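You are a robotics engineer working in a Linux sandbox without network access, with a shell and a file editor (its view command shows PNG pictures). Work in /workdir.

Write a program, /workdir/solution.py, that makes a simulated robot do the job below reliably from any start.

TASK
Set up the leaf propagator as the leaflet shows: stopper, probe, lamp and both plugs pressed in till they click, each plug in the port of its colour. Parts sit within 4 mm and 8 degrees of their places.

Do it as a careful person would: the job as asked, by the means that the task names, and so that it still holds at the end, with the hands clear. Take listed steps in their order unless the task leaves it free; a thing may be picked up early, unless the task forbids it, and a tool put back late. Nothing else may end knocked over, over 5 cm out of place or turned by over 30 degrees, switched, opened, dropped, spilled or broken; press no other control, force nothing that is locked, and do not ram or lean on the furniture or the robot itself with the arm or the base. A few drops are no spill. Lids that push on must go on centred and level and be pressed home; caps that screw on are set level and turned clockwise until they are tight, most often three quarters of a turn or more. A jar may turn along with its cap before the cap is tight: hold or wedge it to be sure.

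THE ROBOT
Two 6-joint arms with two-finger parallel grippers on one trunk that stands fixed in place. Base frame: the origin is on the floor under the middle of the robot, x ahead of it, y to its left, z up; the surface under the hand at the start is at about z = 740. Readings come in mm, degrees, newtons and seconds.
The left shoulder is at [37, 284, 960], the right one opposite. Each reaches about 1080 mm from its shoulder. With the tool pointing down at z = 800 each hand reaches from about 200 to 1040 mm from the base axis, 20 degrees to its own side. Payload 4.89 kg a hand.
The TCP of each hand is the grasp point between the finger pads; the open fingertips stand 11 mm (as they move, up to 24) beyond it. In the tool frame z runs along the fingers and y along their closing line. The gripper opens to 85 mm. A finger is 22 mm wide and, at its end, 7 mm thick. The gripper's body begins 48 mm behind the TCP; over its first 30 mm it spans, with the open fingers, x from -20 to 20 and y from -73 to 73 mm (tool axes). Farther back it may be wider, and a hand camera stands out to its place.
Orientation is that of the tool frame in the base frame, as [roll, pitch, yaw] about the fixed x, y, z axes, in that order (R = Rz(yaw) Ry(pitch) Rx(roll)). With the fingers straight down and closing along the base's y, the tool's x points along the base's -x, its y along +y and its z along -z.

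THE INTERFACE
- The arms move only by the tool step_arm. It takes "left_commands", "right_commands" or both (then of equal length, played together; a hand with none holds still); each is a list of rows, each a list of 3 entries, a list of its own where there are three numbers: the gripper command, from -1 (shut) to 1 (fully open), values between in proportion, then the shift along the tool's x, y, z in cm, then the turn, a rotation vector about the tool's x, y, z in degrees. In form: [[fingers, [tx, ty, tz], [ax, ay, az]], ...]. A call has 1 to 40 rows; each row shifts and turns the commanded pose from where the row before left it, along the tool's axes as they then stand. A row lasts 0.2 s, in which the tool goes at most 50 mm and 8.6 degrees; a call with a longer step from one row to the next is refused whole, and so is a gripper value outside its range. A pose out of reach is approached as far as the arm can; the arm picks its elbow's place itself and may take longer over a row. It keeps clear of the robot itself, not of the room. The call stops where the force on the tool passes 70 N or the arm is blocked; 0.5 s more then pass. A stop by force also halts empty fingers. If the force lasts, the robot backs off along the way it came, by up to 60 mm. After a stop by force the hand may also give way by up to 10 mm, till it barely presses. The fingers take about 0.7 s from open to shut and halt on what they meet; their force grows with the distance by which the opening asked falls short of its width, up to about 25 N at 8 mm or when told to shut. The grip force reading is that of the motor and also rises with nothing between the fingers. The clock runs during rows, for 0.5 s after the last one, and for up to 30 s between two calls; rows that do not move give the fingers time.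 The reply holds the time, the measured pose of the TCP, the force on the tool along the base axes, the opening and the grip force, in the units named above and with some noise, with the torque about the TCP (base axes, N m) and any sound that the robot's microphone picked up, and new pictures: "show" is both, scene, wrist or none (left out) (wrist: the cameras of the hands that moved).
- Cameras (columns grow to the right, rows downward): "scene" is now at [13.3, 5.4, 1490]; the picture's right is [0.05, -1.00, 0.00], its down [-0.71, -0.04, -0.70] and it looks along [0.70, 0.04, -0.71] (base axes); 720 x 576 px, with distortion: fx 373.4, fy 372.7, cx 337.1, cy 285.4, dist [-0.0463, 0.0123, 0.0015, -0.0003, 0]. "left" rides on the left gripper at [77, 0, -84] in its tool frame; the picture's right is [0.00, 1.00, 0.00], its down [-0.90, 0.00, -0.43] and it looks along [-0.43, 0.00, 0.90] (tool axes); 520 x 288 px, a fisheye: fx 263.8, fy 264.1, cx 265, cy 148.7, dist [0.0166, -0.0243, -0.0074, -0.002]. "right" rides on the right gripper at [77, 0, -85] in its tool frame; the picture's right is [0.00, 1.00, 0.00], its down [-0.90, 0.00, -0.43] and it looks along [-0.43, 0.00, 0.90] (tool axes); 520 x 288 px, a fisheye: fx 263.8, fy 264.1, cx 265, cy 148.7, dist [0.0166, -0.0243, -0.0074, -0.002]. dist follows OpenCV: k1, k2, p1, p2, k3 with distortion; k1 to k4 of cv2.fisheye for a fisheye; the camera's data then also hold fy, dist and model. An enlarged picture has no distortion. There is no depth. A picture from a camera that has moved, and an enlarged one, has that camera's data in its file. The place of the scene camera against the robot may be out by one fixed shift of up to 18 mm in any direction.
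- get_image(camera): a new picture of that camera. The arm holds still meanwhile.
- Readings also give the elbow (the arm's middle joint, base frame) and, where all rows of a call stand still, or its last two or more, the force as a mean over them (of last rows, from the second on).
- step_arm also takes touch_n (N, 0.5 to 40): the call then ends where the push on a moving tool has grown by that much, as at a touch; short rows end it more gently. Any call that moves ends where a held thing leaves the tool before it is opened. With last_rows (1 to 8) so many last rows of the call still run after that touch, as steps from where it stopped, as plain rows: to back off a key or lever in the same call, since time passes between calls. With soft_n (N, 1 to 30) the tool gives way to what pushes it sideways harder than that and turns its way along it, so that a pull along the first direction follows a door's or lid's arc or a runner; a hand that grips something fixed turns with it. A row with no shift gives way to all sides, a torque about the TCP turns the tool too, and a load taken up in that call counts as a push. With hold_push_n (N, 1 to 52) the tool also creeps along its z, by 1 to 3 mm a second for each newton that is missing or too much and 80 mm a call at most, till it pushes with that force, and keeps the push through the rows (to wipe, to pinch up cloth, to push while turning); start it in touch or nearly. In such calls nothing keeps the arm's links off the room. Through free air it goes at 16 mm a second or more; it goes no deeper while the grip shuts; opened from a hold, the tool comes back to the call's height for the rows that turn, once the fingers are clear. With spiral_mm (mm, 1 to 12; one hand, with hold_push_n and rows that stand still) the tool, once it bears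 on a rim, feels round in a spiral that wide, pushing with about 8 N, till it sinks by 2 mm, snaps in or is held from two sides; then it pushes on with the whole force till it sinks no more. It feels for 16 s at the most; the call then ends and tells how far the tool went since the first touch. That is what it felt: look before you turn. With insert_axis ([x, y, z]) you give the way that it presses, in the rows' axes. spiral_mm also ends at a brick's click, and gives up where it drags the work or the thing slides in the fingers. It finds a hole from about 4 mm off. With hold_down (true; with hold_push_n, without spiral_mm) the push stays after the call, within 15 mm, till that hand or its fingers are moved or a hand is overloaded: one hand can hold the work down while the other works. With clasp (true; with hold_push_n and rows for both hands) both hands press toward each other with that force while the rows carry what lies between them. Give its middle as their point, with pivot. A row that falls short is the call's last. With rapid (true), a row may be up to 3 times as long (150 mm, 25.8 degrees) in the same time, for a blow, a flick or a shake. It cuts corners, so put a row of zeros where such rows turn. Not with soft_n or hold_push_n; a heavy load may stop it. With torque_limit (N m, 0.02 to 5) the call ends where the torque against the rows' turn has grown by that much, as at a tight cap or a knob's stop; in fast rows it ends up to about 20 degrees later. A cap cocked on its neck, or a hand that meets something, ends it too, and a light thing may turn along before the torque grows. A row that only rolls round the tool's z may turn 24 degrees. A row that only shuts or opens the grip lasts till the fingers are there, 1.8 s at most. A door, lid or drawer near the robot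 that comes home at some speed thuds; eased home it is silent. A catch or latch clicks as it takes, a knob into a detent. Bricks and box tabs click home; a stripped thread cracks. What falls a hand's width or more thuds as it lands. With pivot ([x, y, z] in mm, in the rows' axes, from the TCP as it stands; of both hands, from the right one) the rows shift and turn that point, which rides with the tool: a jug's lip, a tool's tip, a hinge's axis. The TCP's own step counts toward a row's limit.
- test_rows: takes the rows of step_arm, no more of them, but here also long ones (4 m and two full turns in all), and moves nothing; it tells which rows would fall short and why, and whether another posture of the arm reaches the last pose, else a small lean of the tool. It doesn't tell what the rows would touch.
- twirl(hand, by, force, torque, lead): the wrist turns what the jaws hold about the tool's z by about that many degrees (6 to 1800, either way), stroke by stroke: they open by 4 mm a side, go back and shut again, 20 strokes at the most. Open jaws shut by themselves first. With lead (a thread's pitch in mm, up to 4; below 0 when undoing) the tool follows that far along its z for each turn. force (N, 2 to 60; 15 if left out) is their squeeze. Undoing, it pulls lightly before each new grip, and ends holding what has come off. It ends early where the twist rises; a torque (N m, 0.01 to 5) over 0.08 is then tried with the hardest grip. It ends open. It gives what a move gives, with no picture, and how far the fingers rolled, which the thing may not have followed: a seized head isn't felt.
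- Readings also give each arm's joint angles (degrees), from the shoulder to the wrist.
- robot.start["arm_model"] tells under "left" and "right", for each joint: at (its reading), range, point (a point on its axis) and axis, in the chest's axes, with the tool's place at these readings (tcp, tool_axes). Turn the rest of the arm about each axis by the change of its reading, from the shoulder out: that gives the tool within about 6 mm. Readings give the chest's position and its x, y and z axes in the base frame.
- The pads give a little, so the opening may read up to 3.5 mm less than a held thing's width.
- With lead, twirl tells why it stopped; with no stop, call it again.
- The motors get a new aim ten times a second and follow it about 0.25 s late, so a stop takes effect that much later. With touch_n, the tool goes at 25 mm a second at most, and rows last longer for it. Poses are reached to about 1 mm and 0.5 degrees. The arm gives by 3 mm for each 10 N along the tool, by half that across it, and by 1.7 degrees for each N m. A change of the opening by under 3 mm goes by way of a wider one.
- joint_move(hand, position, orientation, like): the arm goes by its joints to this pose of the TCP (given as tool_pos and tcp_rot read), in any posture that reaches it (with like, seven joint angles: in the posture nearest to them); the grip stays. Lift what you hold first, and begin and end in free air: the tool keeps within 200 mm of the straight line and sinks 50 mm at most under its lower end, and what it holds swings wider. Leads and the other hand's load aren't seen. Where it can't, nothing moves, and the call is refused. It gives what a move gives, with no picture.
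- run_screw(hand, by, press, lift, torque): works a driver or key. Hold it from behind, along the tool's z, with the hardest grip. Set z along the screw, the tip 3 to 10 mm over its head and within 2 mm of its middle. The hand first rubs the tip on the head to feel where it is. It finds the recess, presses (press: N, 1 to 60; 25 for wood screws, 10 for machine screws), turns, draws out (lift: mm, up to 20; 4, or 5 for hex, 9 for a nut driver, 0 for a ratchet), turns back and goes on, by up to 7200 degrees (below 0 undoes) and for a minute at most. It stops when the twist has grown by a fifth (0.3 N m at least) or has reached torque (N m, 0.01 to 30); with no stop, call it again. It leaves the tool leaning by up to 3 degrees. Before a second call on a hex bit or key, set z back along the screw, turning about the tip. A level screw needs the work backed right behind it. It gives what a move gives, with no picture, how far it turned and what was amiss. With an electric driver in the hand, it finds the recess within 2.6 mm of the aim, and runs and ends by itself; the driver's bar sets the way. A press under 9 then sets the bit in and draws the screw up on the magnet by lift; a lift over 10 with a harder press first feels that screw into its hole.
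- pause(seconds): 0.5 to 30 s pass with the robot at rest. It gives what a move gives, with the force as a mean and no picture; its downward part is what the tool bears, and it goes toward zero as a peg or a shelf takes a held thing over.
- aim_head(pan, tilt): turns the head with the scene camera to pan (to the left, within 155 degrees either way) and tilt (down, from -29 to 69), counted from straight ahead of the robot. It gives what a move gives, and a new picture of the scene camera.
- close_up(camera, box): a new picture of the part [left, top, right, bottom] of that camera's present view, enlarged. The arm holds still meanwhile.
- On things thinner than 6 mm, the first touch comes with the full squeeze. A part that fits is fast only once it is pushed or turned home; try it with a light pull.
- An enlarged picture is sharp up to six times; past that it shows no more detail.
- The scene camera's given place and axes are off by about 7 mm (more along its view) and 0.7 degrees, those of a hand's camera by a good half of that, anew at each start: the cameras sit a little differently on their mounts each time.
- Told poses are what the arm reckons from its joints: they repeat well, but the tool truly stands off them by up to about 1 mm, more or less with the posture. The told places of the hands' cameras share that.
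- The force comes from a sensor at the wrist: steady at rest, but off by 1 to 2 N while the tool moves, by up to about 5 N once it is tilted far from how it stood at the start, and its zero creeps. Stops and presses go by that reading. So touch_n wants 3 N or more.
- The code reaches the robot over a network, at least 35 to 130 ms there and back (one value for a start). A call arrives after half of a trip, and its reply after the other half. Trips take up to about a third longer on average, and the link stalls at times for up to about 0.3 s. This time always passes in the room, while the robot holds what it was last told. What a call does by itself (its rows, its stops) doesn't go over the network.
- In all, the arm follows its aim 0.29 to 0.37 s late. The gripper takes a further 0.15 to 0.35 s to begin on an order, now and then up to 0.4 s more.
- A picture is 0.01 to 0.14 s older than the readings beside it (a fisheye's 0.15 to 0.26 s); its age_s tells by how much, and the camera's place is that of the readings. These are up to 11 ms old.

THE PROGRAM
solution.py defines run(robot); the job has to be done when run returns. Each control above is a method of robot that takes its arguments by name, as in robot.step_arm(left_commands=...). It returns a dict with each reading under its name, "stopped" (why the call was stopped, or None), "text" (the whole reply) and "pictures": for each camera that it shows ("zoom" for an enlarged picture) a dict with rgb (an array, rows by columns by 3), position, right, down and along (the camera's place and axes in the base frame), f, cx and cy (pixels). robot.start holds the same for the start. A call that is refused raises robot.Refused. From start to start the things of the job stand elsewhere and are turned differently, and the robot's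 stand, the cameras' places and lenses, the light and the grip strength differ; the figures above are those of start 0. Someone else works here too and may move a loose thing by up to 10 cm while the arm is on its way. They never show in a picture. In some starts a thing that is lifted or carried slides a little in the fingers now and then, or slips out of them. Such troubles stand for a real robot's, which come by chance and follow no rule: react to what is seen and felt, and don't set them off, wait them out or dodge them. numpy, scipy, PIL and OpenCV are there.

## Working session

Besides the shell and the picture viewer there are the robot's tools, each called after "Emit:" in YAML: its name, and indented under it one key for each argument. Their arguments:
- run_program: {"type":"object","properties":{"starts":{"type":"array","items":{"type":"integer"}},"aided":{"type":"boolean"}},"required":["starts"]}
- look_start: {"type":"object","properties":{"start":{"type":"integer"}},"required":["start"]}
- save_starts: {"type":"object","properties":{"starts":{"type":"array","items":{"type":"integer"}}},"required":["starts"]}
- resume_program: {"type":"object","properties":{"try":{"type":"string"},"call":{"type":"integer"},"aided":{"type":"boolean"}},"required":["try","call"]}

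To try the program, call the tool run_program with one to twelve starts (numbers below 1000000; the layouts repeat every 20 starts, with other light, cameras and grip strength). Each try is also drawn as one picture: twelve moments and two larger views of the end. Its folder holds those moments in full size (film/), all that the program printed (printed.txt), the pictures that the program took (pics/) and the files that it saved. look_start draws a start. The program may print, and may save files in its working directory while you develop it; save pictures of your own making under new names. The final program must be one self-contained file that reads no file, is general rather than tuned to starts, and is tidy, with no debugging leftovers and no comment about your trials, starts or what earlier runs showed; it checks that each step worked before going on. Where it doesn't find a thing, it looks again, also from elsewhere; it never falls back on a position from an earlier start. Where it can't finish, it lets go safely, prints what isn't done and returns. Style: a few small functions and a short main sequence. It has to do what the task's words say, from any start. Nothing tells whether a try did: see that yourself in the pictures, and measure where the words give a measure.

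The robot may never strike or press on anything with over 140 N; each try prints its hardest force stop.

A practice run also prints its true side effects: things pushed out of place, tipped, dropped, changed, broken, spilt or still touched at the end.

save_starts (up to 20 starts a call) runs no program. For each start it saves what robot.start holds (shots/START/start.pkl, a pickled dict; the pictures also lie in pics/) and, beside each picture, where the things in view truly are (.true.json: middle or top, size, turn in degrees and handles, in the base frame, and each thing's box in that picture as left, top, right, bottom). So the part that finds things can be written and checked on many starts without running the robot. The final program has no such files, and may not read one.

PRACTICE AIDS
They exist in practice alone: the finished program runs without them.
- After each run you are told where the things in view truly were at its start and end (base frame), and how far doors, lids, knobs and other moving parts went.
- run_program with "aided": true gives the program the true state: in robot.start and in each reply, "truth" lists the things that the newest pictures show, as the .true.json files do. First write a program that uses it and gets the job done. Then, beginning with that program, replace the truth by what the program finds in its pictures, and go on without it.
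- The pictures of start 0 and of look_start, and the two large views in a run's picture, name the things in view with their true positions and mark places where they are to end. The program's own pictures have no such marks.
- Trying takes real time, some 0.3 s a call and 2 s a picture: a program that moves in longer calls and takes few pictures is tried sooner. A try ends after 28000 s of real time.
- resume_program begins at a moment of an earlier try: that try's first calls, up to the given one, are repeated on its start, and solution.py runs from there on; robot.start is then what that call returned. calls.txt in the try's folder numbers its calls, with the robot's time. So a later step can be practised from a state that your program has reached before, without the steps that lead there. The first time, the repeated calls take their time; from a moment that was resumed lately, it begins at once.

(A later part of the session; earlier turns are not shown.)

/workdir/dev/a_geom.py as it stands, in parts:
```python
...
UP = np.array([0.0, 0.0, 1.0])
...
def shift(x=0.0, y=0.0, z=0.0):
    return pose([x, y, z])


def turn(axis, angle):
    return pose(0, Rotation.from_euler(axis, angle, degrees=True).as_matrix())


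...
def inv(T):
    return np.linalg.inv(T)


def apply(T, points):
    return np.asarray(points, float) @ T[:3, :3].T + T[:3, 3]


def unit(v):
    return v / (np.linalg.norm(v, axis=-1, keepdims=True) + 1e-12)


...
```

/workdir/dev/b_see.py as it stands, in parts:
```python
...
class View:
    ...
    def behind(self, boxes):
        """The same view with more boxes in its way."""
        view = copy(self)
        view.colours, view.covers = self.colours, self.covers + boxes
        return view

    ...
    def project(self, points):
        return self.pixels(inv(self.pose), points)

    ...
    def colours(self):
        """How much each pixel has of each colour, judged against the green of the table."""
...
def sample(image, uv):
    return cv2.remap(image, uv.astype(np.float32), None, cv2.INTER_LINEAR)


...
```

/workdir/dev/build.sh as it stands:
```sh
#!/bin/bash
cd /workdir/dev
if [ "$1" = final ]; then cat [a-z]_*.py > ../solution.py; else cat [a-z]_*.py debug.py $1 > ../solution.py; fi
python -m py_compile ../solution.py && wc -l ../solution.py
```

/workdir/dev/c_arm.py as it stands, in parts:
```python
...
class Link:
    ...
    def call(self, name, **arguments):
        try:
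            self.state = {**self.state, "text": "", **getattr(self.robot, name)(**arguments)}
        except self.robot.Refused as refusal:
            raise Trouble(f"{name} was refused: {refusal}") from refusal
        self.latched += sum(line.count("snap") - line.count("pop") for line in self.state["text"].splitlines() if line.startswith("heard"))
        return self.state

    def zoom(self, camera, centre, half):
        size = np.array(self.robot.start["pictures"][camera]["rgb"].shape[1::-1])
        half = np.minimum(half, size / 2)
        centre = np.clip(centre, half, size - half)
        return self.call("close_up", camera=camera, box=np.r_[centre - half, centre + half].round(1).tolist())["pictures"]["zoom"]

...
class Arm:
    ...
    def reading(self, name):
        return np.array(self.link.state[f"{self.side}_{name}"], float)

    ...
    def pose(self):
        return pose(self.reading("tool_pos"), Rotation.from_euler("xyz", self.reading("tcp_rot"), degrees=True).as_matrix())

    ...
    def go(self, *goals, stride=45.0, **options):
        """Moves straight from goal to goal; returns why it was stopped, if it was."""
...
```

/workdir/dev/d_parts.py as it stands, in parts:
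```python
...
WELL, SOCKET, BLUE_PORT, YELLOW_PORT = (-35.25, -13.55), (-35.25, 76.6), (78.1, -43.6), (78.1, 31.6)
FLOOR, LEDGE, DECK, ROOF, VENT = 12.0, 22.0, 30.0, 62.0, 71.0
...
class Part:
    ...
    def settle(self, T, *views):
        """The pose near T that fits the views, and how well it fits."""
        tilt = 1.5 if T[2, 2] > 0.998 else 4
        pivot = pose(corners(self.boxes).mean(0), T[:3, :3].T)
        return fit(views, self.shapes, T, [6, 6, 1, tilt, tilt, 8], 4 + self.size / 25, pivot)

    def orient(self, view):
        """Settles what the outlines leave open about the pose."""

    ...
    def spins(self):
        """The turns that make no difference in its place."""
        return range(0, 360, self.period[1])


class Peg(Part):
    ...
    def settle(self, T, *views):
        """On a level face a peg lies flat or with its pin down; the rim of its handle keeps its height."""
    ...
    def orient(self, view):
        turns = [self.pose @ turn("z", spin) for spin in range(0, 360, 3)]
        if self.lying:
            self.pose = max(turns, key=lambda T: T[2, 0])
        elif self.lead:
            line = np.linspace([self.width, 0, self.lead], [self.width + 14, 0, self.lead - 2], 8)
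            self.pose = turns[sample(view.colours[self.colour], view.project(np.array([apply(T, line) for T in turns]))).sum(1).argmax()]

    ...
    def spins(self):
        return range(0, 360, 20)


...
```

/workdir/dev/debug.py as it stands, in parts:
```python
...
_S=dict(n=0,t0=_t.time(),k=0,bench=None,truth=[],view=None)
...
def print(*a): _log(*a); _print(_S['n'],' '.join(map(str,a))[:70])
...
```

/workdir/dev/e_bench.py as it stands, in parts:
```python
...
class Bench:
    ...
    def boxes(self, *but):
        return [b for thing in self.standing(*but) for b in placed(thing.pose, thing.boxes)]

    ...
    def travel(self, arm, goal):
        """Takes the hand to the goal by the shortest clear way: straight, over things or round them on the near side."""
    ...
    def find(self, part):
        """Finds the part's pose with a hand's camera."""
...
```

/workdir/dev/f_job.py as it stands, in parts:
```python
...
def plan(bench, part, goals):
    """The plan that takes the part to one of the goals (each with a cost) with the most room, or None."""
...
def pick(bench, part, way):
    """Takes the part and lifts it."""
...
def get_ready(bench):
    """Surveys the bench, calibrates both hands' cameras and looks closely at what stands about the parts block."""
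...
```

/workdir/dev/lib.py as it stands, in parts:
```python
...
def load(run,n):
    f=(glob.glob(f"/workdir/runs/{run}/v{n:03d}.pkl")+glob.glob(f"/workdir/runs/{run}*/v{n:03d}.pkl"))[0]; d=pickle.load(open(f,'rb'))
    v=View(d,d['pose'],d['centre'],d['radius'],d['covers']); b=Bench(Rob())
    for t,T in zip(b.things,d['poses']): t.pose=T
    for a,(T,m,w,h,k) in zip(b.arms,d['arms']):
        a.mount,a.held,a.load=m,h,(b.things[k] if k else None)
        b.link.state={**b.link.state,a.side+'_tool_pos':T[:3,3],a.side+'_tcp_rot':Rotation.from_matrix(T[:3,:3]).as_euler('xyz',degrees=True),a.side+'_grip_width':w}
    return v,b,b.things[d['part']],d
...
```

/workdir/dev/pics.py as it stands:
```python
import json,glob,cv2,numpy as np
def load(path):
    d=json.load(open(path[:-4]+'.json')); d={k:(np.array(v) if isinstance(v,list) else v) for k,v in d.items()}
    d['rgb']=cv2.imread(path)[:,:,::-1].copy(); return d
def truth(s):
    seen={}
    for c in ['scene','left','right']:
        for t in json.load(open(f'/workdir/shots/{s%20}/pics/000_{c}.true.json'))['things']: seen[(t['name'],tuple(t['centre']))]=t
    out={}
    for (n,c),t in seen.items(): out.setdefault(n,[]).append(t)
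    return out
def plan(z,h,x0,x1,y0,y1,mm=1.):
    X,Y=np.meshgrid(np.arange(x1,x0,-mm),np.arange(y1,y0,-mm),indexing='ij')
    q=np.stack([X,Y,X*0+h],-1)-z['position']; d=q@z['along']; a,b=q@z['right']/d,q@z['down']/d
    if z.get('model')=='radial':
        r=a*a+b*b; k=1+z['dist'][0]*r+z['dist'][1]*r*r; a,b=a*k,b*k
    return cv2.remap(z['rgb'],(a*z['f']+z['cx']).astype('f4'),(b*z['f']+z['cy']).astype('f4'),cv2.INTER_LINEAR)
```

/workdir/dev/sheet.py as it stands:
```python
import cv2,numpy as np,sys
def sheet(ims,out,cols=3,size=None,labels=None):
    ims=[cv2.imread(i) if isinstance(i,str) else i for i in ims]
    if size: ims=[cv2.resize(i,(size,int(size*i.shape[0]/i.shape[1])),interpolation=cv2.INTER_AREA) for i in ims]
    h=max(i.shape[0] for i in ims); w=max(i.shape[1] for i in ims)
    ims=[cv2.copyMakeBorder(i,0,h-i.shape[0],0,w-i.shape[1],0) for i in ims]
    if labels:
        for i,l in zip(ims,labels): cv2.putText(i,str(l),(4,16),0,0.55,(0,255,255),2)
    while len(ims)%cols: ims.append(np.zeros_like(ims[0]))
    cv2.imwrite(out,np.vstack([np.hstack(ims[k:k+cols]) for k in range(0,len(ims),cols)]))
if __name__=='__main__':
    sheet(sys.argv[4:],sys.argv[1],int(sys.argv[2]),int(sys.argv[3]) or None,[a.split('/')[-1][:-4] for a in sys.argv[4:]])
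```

```bash
cd /workdir/dev; cat > /tmp/expA.py <<'P'
def run(robot):
    bench=Bench(robot)
    try:
        get_ready(bench)
        part,plug=bench.probe,bench.blue_plug
        goal=bench.base.pose@shift(*WELL,LEDGE)@shift(40,0,VENT)
        out=unit((goal[:3,3]-plug.pose[:3,3])*[1,1,0])
        near=pose(-out*90)@goal
        for k in range(4):
            try:
                bench.find(part)
                way=plan(bench,part,[(0,near@turn('z',s)) for s in part.spins()])
                pick(bench,part,way); break
            except Trouble as t: print(t)
        arm=way.arm
        bench.travel(arm,shift(z=30)@way.goal@inv(arm.held))
        for k in range(16):
            r=arm.go(pose(out*10)@arm.pose,stride=3,touch_n=3)
            st=bench.link.call('pause',seconds=.6)
            T=arm.pose@arm.held
            im=bench.link.zoom('scene',np.array([430,250]),np.array([130,104]))['rgb']; cv2.imwrite(f"e{k:02d}.jpg",im[:,:,::-1])
            print(f"{np.linalg.norm(T[:3,3]+13*UP-plug.pose[:3,3]-12*UP):.0f} {arm.reading('contact_force')} {arm.width}",[(t['centre'],t['tilt']) for t in _S['truth'] if t['name']=='blue plug'])
            if np.linalg.norm(arm.reading('contact_force'))>4: break
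    except Exception: _tb.print_exc(file=_s.stdout)
P
./build.sh /tmp/expA.py
```

```text
1491 ../solution.py
```

Emit:
run_program:
  starts: [15,2]
  aided: true

```text
start 15: the program ran to its end; ended at 199 s after 109 calls; force stops 0; side effects: prop probe is still touched; picture: runs/028_start15/film.png
truly, at the start (base frame, mm): cell grid middle [732.0, 254.0, 750.0], turned 164.0 degrees; leaf cutting cell middle [471.0, 407.0, 765.0], turned -162.0 degrees; leaf cutting cell middle [454.0, 171.0, 765.0], turned -100.0 degrees; leaf cutting cell middle [742.0, 24.0, 765.0], turned 15.0 degrees; leaf cutting cell middle [811.0, 111.0, 765.0], turned 0.0 degrees; clear dome middle [617.0, 471.0, 780.0], turned 154.0 degrees; vent stopper middle [671.0, -450.0, 774.0], turned -95.0 degrees; blue probe middle [710.0, -280.0, 775.0], turned -20.0 degrees; grow lamp middle [618.0, -215.0, 835.0], turned -95.0 degrees; yellow plug middle [651.0, -288.0, 779.0], turned -95.0 degrees; blue plug middle [641.0, -407.0, 779.0], turned -95.0 degrees; probe lead middle [584.0, -361.0, 763.0]; parts block middle [659.0, -331.0, 756.0], turned -95.0 degrees; lamp lead middle [564.0, -253.0, 755.0]; propagator leaflet middle [848.0, -336.0, 873.0], turned -95.0 degrees; propagator base middle [598.0, 35.0, 755.0], turned -90.0 degrees
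truly, at the end (base frame, mm): cell grid middle [732.0, 254.0, 750.0], turned 164.0 degrees; leaf cutting cell middle [471.0, 407.0, 765.0], turned -162.0 degrees; leaf cutting cell middle [454.0, 171.0, 765.0], turned -100.0 degrees; leaf cutting cell middle [742.0, 24.0, 765.0], turned 15.0 degrees; leaf cutting cell middle [811.0, 111.0, 765.0], turned 0.0 degrees; clear dome middle [617.0, 471.0, 780.0], turned 154.0 degrees; vent stopper middle [671.0, -450.0, 774.0], turned -95.0 degrees; blue probe middle [575.0, 99.0, 866.0], turned -16.0 degrees; grow lamp middle [618.0, -212.0, 835.0], turned -95.0 degrees; yellow plug middle [651.0, -288.0, 779.0], turned -106.0 degrees; blue plug middle [555.0, -236.0, 795.0], turned -104.0 degrees; propagator base middle [598.0, 35.0, 755.0], turned -90.0 degrees; probe lead middle [562.0, -112.0, 888.0]; lamp lead middle [564.0, -250.0, 755.0]
64 372 [ 0.4  0.1 -0.1] 16.0 [([642.0, -407.0, 779.0], 3)]
67 382 [-0.1  0.1 -0.1] 16.0 [([642.0, -407.0, 779.0], 3)]
70 392 [ 0.1 -0.5 -0.1] 16.0 [([642.0, -407.0, 779.0], 4)]
73 401 [ 0.  -0.1  0.1] 16.0 [([640.0, -405.0, 781.0], 9)]
76 411 [ 0.2  0.3 -0.6] 16.0 [([644.0, -369.0, 779.0], 90)]
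79 421 [-0.3 -0.3 -0.6] 16.0 [([646.0, -360.0, 779.0], 90)]
82 431 [ 0.2 -0.1  0.4] 16.0 [([645.0, -350.0, 779.0], 90)]
85 440 [ 0.7 -0.4 -0.2] 16.0 [([636.0, -337.0, 779.0], 90)]
88 450 [-0.3 -0.5 -0.2] 16.0 [([639.0, -313.0, 779.0], 90)]
91 460 [ 0.2  0.1 -0.3] 16.0 [([626.0, -299.0, 779.0], 90)]
94 469 [ 0.6 -0.6 -0.2] 16.0 [([626.0, -298.0, 779.0], 87)]
97 480 [-0.2 -0.7 -0.8] 16.0 [([566.0, -242.0, 760.0], 86)]
100 489 [ 0.2 -0.5  0.1] 16.0 [([562.0, -235.0, 769.0], 88)]
103 499 [ 0.1 -0.6 -0.3] 16.0 [([559.0, -235.0, 778.0], 88)]
106 509 [-0.1 -0.6 -0.2] 16.0 [([557.0, -236.0, 787.0], 88)]
109 519 [ 0.4 -0.9  0.4] 16.0 [([555.0, -236.0, 795.0], 88)]

start 2: the program ran to its end; ended at 204 s after 108 calls; force stops 0; side effects: prop probe is still touched; picture: runs/028_start2/film.png
truly, at the start (base frame, mm): cell grid middle [826.0, 122.0, 750.0], turned 138.0 degrees; leaf cutting cell middle [354.0, 417.0, 765.0], turned 166.0 degrees; leaf cutting cell middle [564.0, 379.0, 765.0], turned 66.0 degrees; leaf cutting cell middle [408.0, 138.0, 765.0], turned 42.0 degrees; leaf cutting cell middle [339.0, 238.0, 765.0], turned -164.0 degrees; clear dome middle [802.0, 365.0, 780.0], turned 86.0 degrees; vent stopper middle [677.0, -442.0, 774.0], turned -87.0 degrees; blue probe middle [671.0, -108.0, 749.0], turned 74.0 degrees; grow lamp middle [591.0, -217.0, 835.0], turned -87.0 degrees; yellow plug middle [634.0, -284.0, 779.0], turned -87.0 degrees; blue plug middle [641.0, -404.0, 779.0], turned -87.0 degrees; probe lead middle [647.0, -269.0, 778.0]; lamp lead middle [543.0, -262.0, 755.0]; parts block middle [649.0, -326.0, 756.0], turned -87.0 degrees; propagator base middle [599.0, 35.0, 755.0], turned -90.0 degrees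; propagator leaflet middle [853.0, -265.0, 873.0], turned -96.0 degrees
truly, at the end (base frame, mm): cell grid middle [826.0, 122.0, 750.0], turned 138.0 degrees; leaf cutting cell middle [354.0, 417.0, 765.0], turned 166.0 degrees; leaf cutting cell middle [564.0, 379.0, 765.0], turned 66.0 degrees; leaf cutting cell middle [408.0, 138.0, 765.0], turned 42.0 degrees; leaf cutting cell middle [339.0, 238.0, 765.0], turned -164.0 degrees; clear dome middle [802.0, 365.0, 780.0], turned 86.0 degrees; vent stopper middle [677.0, -442.0, 774.0], turned -87.0 degrees; blue probe middle [586.0, 30.0, 866.0], turned 37.0 degrees; grow lamp middle [591.0, -216.0, 834.0], turned -87.0 degrees; yellow plug middle [634.0, -284.0, 779.0], turned -87.0 degrees; blue plug middle [640.0, -401.0, 780.0], turned 177.0 degrees; propagator base middle [599.0, 35.0, 755.0], turned -90.0 degrees; probe lead middle [637.0, -182.0, 823.0]; lamp lead middle [543.0, -262.0, 755.0]; parts block middle [649.0, -326.0, 756.0], turned -87.0 degrees; propagator leaflet middle [853.0, -265.0, 873.0], turned -96.0 degrees
67 the right hand fell short: stopped in row 8 (right hand): the held thi
84 368 [ 1.7 -1.8 -2.3] 15.9 [([641.0, -404.0, 779.0], 0)]
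87 378 [ 1.3 -2.4 -1.9] 15.9 [([641.0, -404.0, 779.0], 0)]
90 388 [ 1.6 -1.9 -1.7] 15.9 [([641.0, -404.0, 779.0], 0)]
93 397 [ 1.3 -2.2 -1.9] 15.9 [([642.0, -404.0, 779.0], 0)]
96 407 [ 1.1 -2.  -2.5] 15.9 [([642.0, -404.0, 779.0], 0)]
99 417 [ 1.6 -1.7 -2.3] 15.9 [([641.0, -403.0, 779.0], 2)]
102 427 [ 1.3 -1.5 -1.9] 15.9 [([641.0, -403.0, 779.0], 6)]
105 436 [ 1.4 -2.1 -2.1] 15.9 [([640.0, -402.0, 780.0], 11)]
108 446 [ 1.8 -3.3 -2.3] 15.9 [([640.0, -401.0, 780.0], 13)]
```

```bash
cd /workdir/dev; R=../runs/027_start143; python sheet.py /tmp/s.png 5 380 $R/d{321,325,329,334,342,373,377,381,386,394,416,420,427,435,455,463,484,492,554,562}.jpg
```

```text
(no output)
```

View /tmp/s.png

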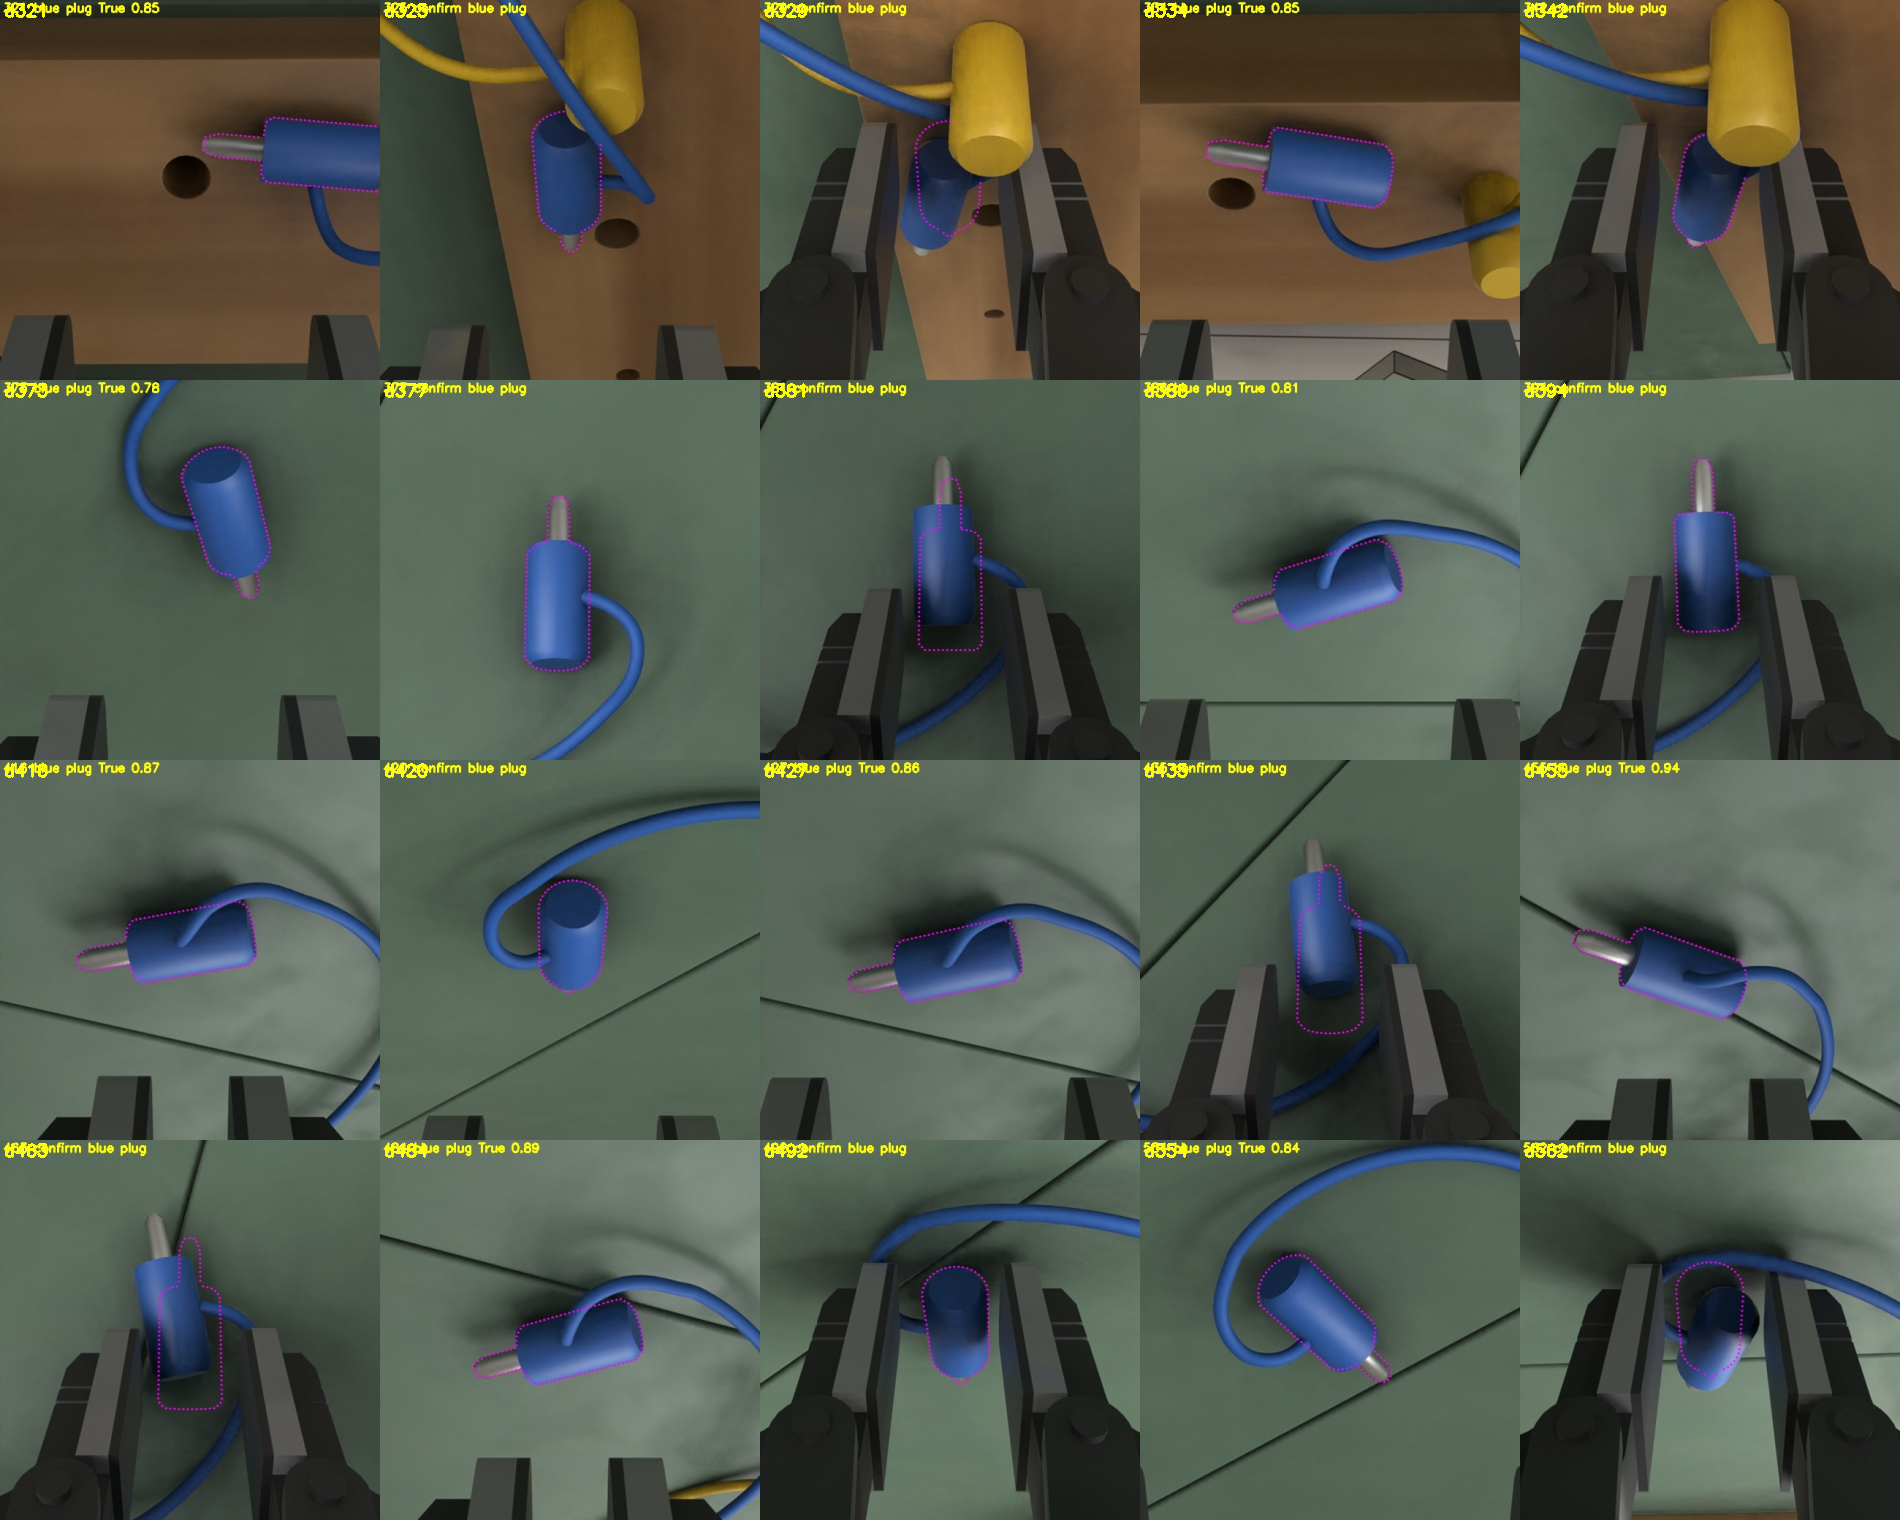

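```bash
cd /workdir/dev; cat lib.py sheet.py; cat > t14.py <<'P'
import re,glob,sys
from lib import *
rows=[]
for f in sorted(glob.glob('../runs/02[3-7]*/log.txt')):
    run=f.split('/')[2]; L=open(f).read().split('\n')
    for i,l in enumerate(L):
        m=re.match(r'\[(\d+) \d+s\] plan (probe|blue plug) (left|right) roll \S+ lean (\d+)>(\d+) open (\d+)',l)
        if not m or m[6] not in('22','24'): continue
        nxt=[]
        for x in L[i+1:]:
            if '] plan ' in x or '] see ' in x: break
            nxt.append(x)
        cs=[x for x in nxt if '] confirm' in x]
        if not cs: continue
        n=int(re.match(r'\[(\d+)',cs[0])[1])
        out=' '.join(re.sub(r'.*(confirm|aim) (probe|blue plug)','',x)[:60] for x in nxt if x in cs[1:] or '] aim ' in x)+' '.join(x.split('again:')[1][:40] for x in nxt if 'again:' in x)
        rows.append((run,n,m[2],m[4]+'>'+m[5],out))
import pickle; pickle.dump(rows,open('/tmp/rows.pkl','wb'))
print(len(rows))
P
python t14.py
```

```text
import os,sys,pickle,glob,json
for _f in sorted(glob.glob('/workdir/dev/[a-z]_*.py')): exec(compile(open(_f).read(),_f,'exec'))
from sheet import sheet
from scipy.optimize import least_squares
import pics
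np.set_printoptions(precision=2,suppress=True,linewidth=200)
def draw(view,T,shapes,im=None,col=(255,0,255),k=1):
    if im is None: im=cv2.resize(view.rgb[:,:,::-1].astype(np.uint8),None,fx=k,fy=k,interpolation=cv2.INTER_CUBIC)
    C=inv(view.pose)@T
    for u,v in (view.pixels(C,outline(view,C,shapes)[0])+.5)*k-.5: cv2.circle(im,(int(u*16),int(v*16)),14,col,-1,cv2.LINE_AA,4)
    return im
def six(T): return np.r_[T[:3,3],Rotation.from_matrix(T[:3,:3]).as_rotvec(degrees=True)]
MOUNT0=shift(77,0,-84.5)@turn('y',-25.5)@turn('z',90)
def measure(make,p0,prior={},reaches=(4,3,2,1.2,.8),out='/tmp/a.png',cols=3,show=None):
    """make(q) -> list of (view, pose in camera, shapes)"""
    names=list(p0); p=np.array([p0[k] for k in names],float); pi=p.copy(); w=np.array([1/prior.get(k,10) for k in names])
    Q=lambda p:type('Q',(),dict(zip(names,p)))
    def sd(v,C,c,uv):
        px=v.pixels(C,c); h=px[cv2.convexHull(px.astype('f4'),returnPoints=False)[:,0]]; e=unit(np.roll(h,-1,0)-h)[:,::-1]*[1,-1]
        return ((uv[:,None]-h)*e).sum(2).max(1)
    for reach in reaches:
        ms=[]
        for v,C,shapes in make(Q(p)):
            pts,n,uv,ok,sc=edges(v,C,shapes,reach); px=v.pixels(C,pts)
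            own=np.argmin([abs(sd(v,C,c,px)) for c,_ in shapes],0) if len(px) else np.zeros(0)
            ms.append([uv[ok&(own==k)] for k in range(len(shapes))])
        f=lambda p:np.concatenate([sd(v,C,c,uv) for (v,C,shapes),m in zip(make(Q(p)),ms) for (c,_),uv in zip(shapes,m)]+[(p-pi)*w])
        r=least_squares(f,p,loss='cauchy',f_scale=max(reach/2,.6),max_nfev=15); p=r.x
    print({k:round(float(a),2) for k,a in zip(names,p)},'med',round(np.median(abs(r.fun)),2))
    ims=[draw(v,v.pose@C,shapes) for v,C,shapes in make(Q(p))]
    sheet([ims[i] for i in show] if show else ims,out,cols)
    return Q(p)
def padshapes(w=85.2):
    return [(np.array([[a*(10.75-i),s*(w/2+b),z] for a in(-1,1) for b in(0,7) for i,z in((2.8,10.2),(0,7.4),(0,-27))]),'any') for s in(-1,1)]
def calib(ds,t):
    vs=[View(d,covers=placed(d['tool'],gripper(85)[:-1])) for d in ds]; ps=[View(d) for d in ds]
    for v,d in zip(vs,ds): v.told=v.pose=d['tool']@MOUNT0
    B0=shift(t[0],t[1],740)@turn('z',-90)
    M=MOUNT0; B=B0
    for reach,pp in((12,[]),(2.5,ps)):
        x,sh=align([(v,BASE_SHAPES,lambda x,d=d:inv(d['tool']@M@nudge(x[:6]))@B@nudge(x[6:])) for v,d in zip(vs,ds)]+[(p,padshapes(),lambda x:inv(M@nudge(x[:6]))) for p in pp],[5,5,5,.6,.6,.6,5,5,.3,.02,.02,1],reach)
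        M=M@nudge(x[:6]); B=B@nudge(x[6:])
    return M,six(inv(B0)@B),sh
def hand_view(d,M):
    v=View(d,covers=placed(d['tool'],gripper(d.get('width') or 85)[:-1])); v.pose=d['tool']@M; return v
class Rob:
    def __init__(s,k=0): s.start=pickle.load(open(f'/workdir/shots/{k}/start.pkl','rb'))
def load(run,n):
    f=(glob.glob(f"/workdir/runs/{run}/v{n:03d}.pkl")+glob.glob(f"/workdir/runs/{run}*/v{n:03d}.pkl"))[0]; d=pickle.load(open(f,'rb'))
    v=View(d,d['pose'],d['centre'],d['radius'],d['covers']); b=Bench(Rob())
    for t,T in zip(b.things,d['poses']): t.pose=T
    for a,(T,m,w,h,k) in zip(b.arms,d['arms']):
        a.mount,a.held,a.load=m,h,(b.things[k] if k else None)
        b.link.state={**b.link.state,a.side+'_tool_pos':T[:3,3],a.side+'_tcp_rot':Rotation.from_matrix(T[:3,:3]).as_euler('xyz',degrees=True),a.side+'_grip_width':w}
    return v,b,b.things[d['part']],d
def show(T): return f"{T[:3,3]} yaw {heading(T[:,0]):.1f} tilt {angle(T[:3,2],UP):.1f}"
import cv2,numpy as np,sys
def sheet(ims,out,cols=3,size=None,labels=None):
    ims=[cv2.imread(i) if isinstance(i,str) else i for i in ims]
    if size: ims=[cv2.resize(i,(size,int(size*i.shape[0]/i.shape[1])),interpolation=cv2.INTER_AREA) for i in ims]
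    h=max(i.shape[0] for i in ims); w=max(i.shape[1] for i in ims)
    ims=[cv2.copyMakeBorder(i,0,h-i.shape[0],0,w-i.shape[1],0) for i in ims]
    if labels:
        for i,l in zip(ims,labels): cv2.putText(i,str(l),(4,16),0,0.55,(0,255,255),2)
    while len(ims)%cols: ims.append(np.zeros_like(ims[0]))
    cv2.imwrite(out,np.vstack([np.hstack(ims[k:k+cols]) for k in range(0,len(ims),cols)]))
if __name__=='__main__':
    sheet(sys.argv[4:],sys.argv[1],int(sys.argv[2]),int(sys.argv[3]) or None,[a.split('/')[-1][:-4] for a in sys.argv[4:]])
67
```

```bash
cd /workdir/dev; export OMP_NUM_THREADS=1; cat > t15.py <<'P'
from lib import *
rows=pickle.load(open('/tmp/rows.pkl','rb')); ims=[]
def snag(p,v):
    g=np.stack(np.meshgrid(np.linspace(p.lead+5,p.length+2,8),np.r_[-11:-2,3:12],indexing='ij'),-1)
    pts=np.stack([np.full(g.shape[:2],1.),g[...,1]+np.sign(g[...,1])*p.width/2,g[...,0]],-1)
    uv=v.project(apply(p.pose,pts))
    return sample(v.colours['blue'],uv).max(1).mean(),uv
for run,n,name,ln,out in rows:
    v,b,p,d=load(run,n)
    if not p.lying: continue
    w=v.behind(b.boxes(p)); T,sh=p.settle(p.pose,w); p.pose=T; p.orient(v)
    s,uv=snag(p,v)
    print(run[:3],run[9:],n,name[-5:],ln,f'{s:.2f}',re.sub(' +',' ',out)[:120] if (re:=__import__('re')) else '')
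    im=v.rgb[:,:,::-1].astype('u1').copy()
    for u,w in uv.reshape(-1,2): cv2.circle(im,(int(u),int(w)),1,(0,255,255),-1)
    cv2.putText(im,f'{run[9:]} {n} {s:.2f}',(4,40),0,1.2,(0,0,255) if s>.3 else (255,255,255),3); ims.append(im)
sheet(ims,'/tmp/s.png',10,190)
P
python t15.py
```

```text
023 102 252 probe 2>76 0.00  0.85 moved [-0.1 -0.1 -0.1] tilt 77 0.60 held moved [0.3 0.3 0.1] [-0.1 0.1 0.1] holder 0.53 
023 105 229 probe 28>50 0.21  0.94 moved [-0.3 0.4 0.1] tilt 78 0.78 held moved [0. 0.3 0. ] [-0.1 -0. 0.1] holder 0.81 
023 107 248 probe 2>75 0.00  0.87 moved [ 0.3 -0.1 -0.3] tilt 78 0.47 held moved [-0.1 -0.3 0. ] [ 0. -0.1 -0.1] holder 0.
023 107 307  plug 22>50 0.00  0.51 moved [-0.1 -0.1 0.1] tilt 89 0.23 held moved [ 0.6 -0. 0.3] [ 0. 0.2 -0. ] holder 0. the blue plug did not go in
023 107 340  plug 40>58 0.00  the right hand fell short: stopped in r
023 107 351  plug 54>55 1.00  0.45 moved [-0.2 0.4 -0. ] tilt 89 
023 107 373  plug 38>50 1.00  the blue plug is not where it was
023 107 380  plug 40>50 1.00  the blue plug is not where it was
023 107 387  plug 44>45 0.88  the blue plug is not where it was
023 107 400  plug 40>50 0.25  the right hand fell short: stopped in r
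023 107 411  plug 39>50 0.25  0.80 moved [-0.1 0. 0. ] tilt 89 0.69 held moved [ 1.7 0.6 -2.9] [-0.4 11.8 0.4] holder 0. 0.60 held moved [ 1. -0.5 -3
023 107 440  plug 44>45 0.12  0.79 moved [ 0.3 -0.1 -0.2] tilt 88 the right hand fell short: None
023 107 459  plug 40>50 0.12  0.87 moved [-0.1 0. 0. ] tilt 88 0.84 held moved [ 0.1 0.1 -0. ] [-0. 0.1 0. ] holder 0. 0.58 held moved [ 1.2 1.2 -3. 
023 107 502  plug 35>55 0.12  0.56 moved [ 0.4 -0.1 -0.1] tilt 88 0.67 held moved [-0.2 -0.7 2. ] [ 0.4 11.7 -0.4] holder 0. the blue plug has turned
023 107 523  plug 20>70 0.12  0.91 moved [ 3. -0.3 0.2] tilt 92 0.40 held moved [-0.4 0.4 -0.9] [-0.1 6.5 -0. ] holder 0. 0.47 held moved [ 0.2 -0.1 
023 107 561  plug 20>70 0.25  0.85 moved [ 1.1 -0.1 0.1] tilt 90 0.56 held moved [-0.4 -0. -0.3] [ 0. -0.2 0. ] holder 0. 0.62 held moved [ 0.5 0.1 -
023 107 590  plug 28>50 0.25  0.74 moved [ 0.1 0. -0. ] tilt 90 0.52 held moved [ 0. 0.1 -0. ] [-0. 0. 0.] holder 0.04 0.44 held moved [ 0.6 -0. 0.4]
023 109 260 probe 26>50 0.12  0.85 moved [-0.5 -0.3 0.1] tilt 75 0.86 held moved [-1. 0. -0.2] [ 0. -0.4 -0. ] holder 0.
023 110 324 probe 30>50 0.01  0.81 moved [ 0. -0.1 -0.1] tilt 81 0.75 held moved [-0. -0.1 0.1] [ 0. -0. -0.] holder 0.62 
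023 110 365  plug 20>70 0.37  0.65 moved [-0.3 -0.1 0. ] tilt 87 0.51 held moved [-1.1 0.2 -1. ] [-0. -0.6 -0. ] holder 0.
023 114 240 probe 27>50 0.12  0.82 moved [ 0. 0. -0.1] tilt 77 0.80 held moved [ 0.6 -0.3 0. ] [ 0.1 0.3 -0.1] holder 0.
023 114 282  plug 36>55 0.12  0.80 moved [ 0.1 0.1 -0. ] tilt 88 0.64 held moved [0.2 0.1 0. ] [-0. 0.1 0. ] holder 0.91 
025 120 238 probe 12>13 0.25  0.88 moved [ 0.1 0.1 -0.1] tilt 78 
025 120 257 probe 27>50 0.24  0.87 moved [0. 0.1 0.1] tilt 78 0.97 held moved [ 0.1 -0.1 0.2] [ 0. -0.1 -0. ] holder 0.
025 120 459  plug 19>70 0.25  0.82 moved [0. 0.1 0.2] tilt 89 0.51 held moved [0.2 0.1 0. ] [-0. -0. -0.] holder 0.76 mov
025 121 239 probe 19>70 0.00  0.82 moved [ 0.1 -0. -0. ] tilt 90 0.65 held moved [-0.1 0.1 0. ] [-0. -0. 0.1] holder 0.
025 121 284  plug 55>35 0.00  0.52 moved [ 0.4 -0.1 -0. ] tilt 88 0.56 held moved [ 4.8 1. -5.4] [-0.4 -0.6 0.3] holder 0. the blue plug did not go i
025 123 217 probe 20>33 1.00  0.82 moved [ 0. -0. -0.1] tilt 89 
025 123 235 probe 39>50 1.00  the left hand fell short: stopped in ro
025 123 246 probe 20>70 1.00  0.54 moved [-0.1 -0.3 -0. ] tilt 91 0.66 held moved [ 0.7 -0.2 0.4] [ 0. 0.1 -0.1] holder 0.
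025 123 275  plug 38>50 1.00  0.51 moved [ 0.1 0. -0.1] tilt 89 0.73 held moved [ 2.8 -1.2 -1.7] [ 0.4 0. -0.4] holder 0.
025 124 243 probe 21>33 0.00  0.89 moved [ 4. 0.7 -0.3] tilt 80 
025 124 262 probe 18>70 0.00  0.81 moved [-0.3 -0. -0. ] tilt 88 0.54 held moved [-0.1 0.2 -0.1] [-0.1 0. 0.1] holder 0.
025 126 241 probe 5>74 1.00  0.70 moved [-1.8 2.5 -0.1] tilt 90 0.57 held moved [ 0.3 0.8 -1.6] [-0.2 10.2 0.6] holder 0. the probe has turned too f
025 126 263 probe 20>69 0.40  0.64 moved [-0.1 0. 0.1] tilt 90 0.61 held moved [ 0.3 -0.1 0.3] [ 0. -0. -0.] holder 0.44 
025 126 315  plug 33>55 0.25  0.48 moved [ 0.1 -0.1 -0.1] tilt 89 0.72 held moved [ 0.1 -0. 0. ] [ 0. 0. -0.] holder 0.93 0.69 held moved [-4.1 -0.1 
025 126 346  plug 41>50 0.25  the right hand fell short: stopped in r
025 126 357  plug 40>50 0.25  0.73 moved [-0.1 -0. 0.1] tilt 90 0.76 held moved [ 0.1 0. -0.1] [-0. 0. 0.] holder 0.94 0.52 held moved [-1.7 -0.8 -5.
025 127 243 probe 28>50 0.12  0.76 moved [ 0. 0. -0.] tilt 78 0.51 held moved [-0.3 0.4 -0.1] [-0.1 -0.2 0.1] holder 0.
026 121 344  plug 19>70 0.00  0.94 moved [ 3.3 -0.4 0. ] tilt 91 0.60 held moved [-0.1 -0.1 -1.9] [0.3 4.5 0.3] holder 0.62 
027 128 231 probe 40>50 0.11  0.73 moved [-0. 0. 0.] tilt 89 0.68 held moved [ 0.7 0.7 -0. ] [-0.9 0.4 0.7] holder 0.
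027 131 242 probe 15>20 0.00  0.86 moved [-0. -0.1 -0. ] tilt 90 
027 131 289 probe 21>70 0.38  0.71 moved [ 0.6 -0.2 -0. ] tilt 90 0.73 held moved [-0.3 -0.2 -0.4] [ 0.2 -0. 0.2] holder 0.
027 132 249 probe 20>71 0.25  0.21 moved [ 0. -0. -0.] tilt 90 0.65 held moved [6.5 1.5 0.9] [-0.7 9.5 2.9] holder 0.50 the probe has turned too far 
027 132 270 probe 5>75 0.25  0.82 moved [ 0.1 -0.1 -0.2] tilt 81 0.76 held moved [-0.4 -0.4 -0.2] [-0.2 0. -1.1] holder 0.
027 132 310  plug 22>50 0.00  0.79 moved [ 0.3 -0.1 -0.1] tilt 86 0.68 held moved [-0.1 0.6 -0. ] [-1. -0. 0.6] holder 0.
027 133 259 probe 21>70 0.37  0.96 moved [ 0.3 -0. 0. ] tilt 90 0.61 held moved [-0.1 0.9 -0.2] [-0.5 -0. -2. ] holder 0.
027 133 302  plug 20>2 0.00  0.51 moved [ 0. -0.1 0. ] tilt 92 
027 133 320  plug 39>50 0.00  0.66 moved [-0. 0.1 0.4] tilt 89 0.71 held moved [ 0.8 -1. 0.4] [ 1.3 0.3 -2.7] holder 0.
027 143 224 probe 0>13 1.00  0.09 moved [0. 0. 0.] tilt 90 
027 143 242 probe 40>50 1.00  0.96 moved [ 2.2 3.8 -0.2] tilt 90 the fingers did not close on the probe
027 143 257 probe 36>55 1.00  0.59 moved [ 0.1 0.1 -0. ] tilt 89 0.72 held moved [0.9 0.7 0.4] [-0.7 0.3 1.5] holder 0.65 
027 143 285  plug 38>50 0.95  0.48 moved [ 0.1 -0. -0.1] tilt 89 0.77 held moved [ 0.8 -3. 0.3] [ 4.3 0.3 -5.6] holder 0.
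027 143 325  plug 18>70 0.54  0.04 moved [0. 0. 0.] tilt 85 the blue plug is not where it was
027 143 338  plug 21>70 1.00  0.96 moved [-3.2 -4.5 0.1] tilt 91 0.50 held moved [-1.1 -2.8 -1.2] [ 3.2 -0.6 6.2] holder 0. the right hand fell short
027 143 359  plug 38>38 1.00  0.53 moved [ 0.2 -0.3 0.1] tilt 89 
027 143 377  plug 40>50 1.00  0.13 moved [0. 0. 0.] tilt 89 the blue plug is not where it was
027 143 390  plug 33>55 1.00  0.77 moved [ 3. -3.1 -0.4] tilt 90 the fingers did not close on the blue p
027 143 405  plug 40>50 1.00  0.82 moved [ 1.6 -2.9 0.2] tilt 88 the fingers did not close on the blue p
027 143 420  plug 38>50 1.00  the right hand fell short: stopped in r
027 143 431  plug 54>35 1.00  0.05 moved [-0. 0. 0.] tilt 90 the fingers did not close on the blue p
027 143 445  plug 44>45 1.00  0.20 moved [ 0. 0. -0.] tilt 90 the fingers did not close on the blue p
027 143 459  plug 44>45 1.00  0.01 moved [0. 0. 0.] tilt 88 the blue plug is not where it was
027 143 472  plug 34>55 1.00  0.60 moved [ 4.2 -3.1 -0. ] tilt 73 the fingers did not close on the blue p
027 143 488  plug 19>70 1.00  0.91 moved [ 3.7 -0.3 0. ] tilt 92 0.70 held moved [-1.1 2.3 -0.9] [-2.4 -0.3 -4.9] holder 0. the blue plug did not go 
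027 143 539  plug 21>20 1.00  0.47 moved [-0.1 -0.1 0.1] tilt 90 
027 143 558  plug 21>70 1.00  0.08 moved [0. 0. 0.] tilt 91 the blue plug is not where it was
```

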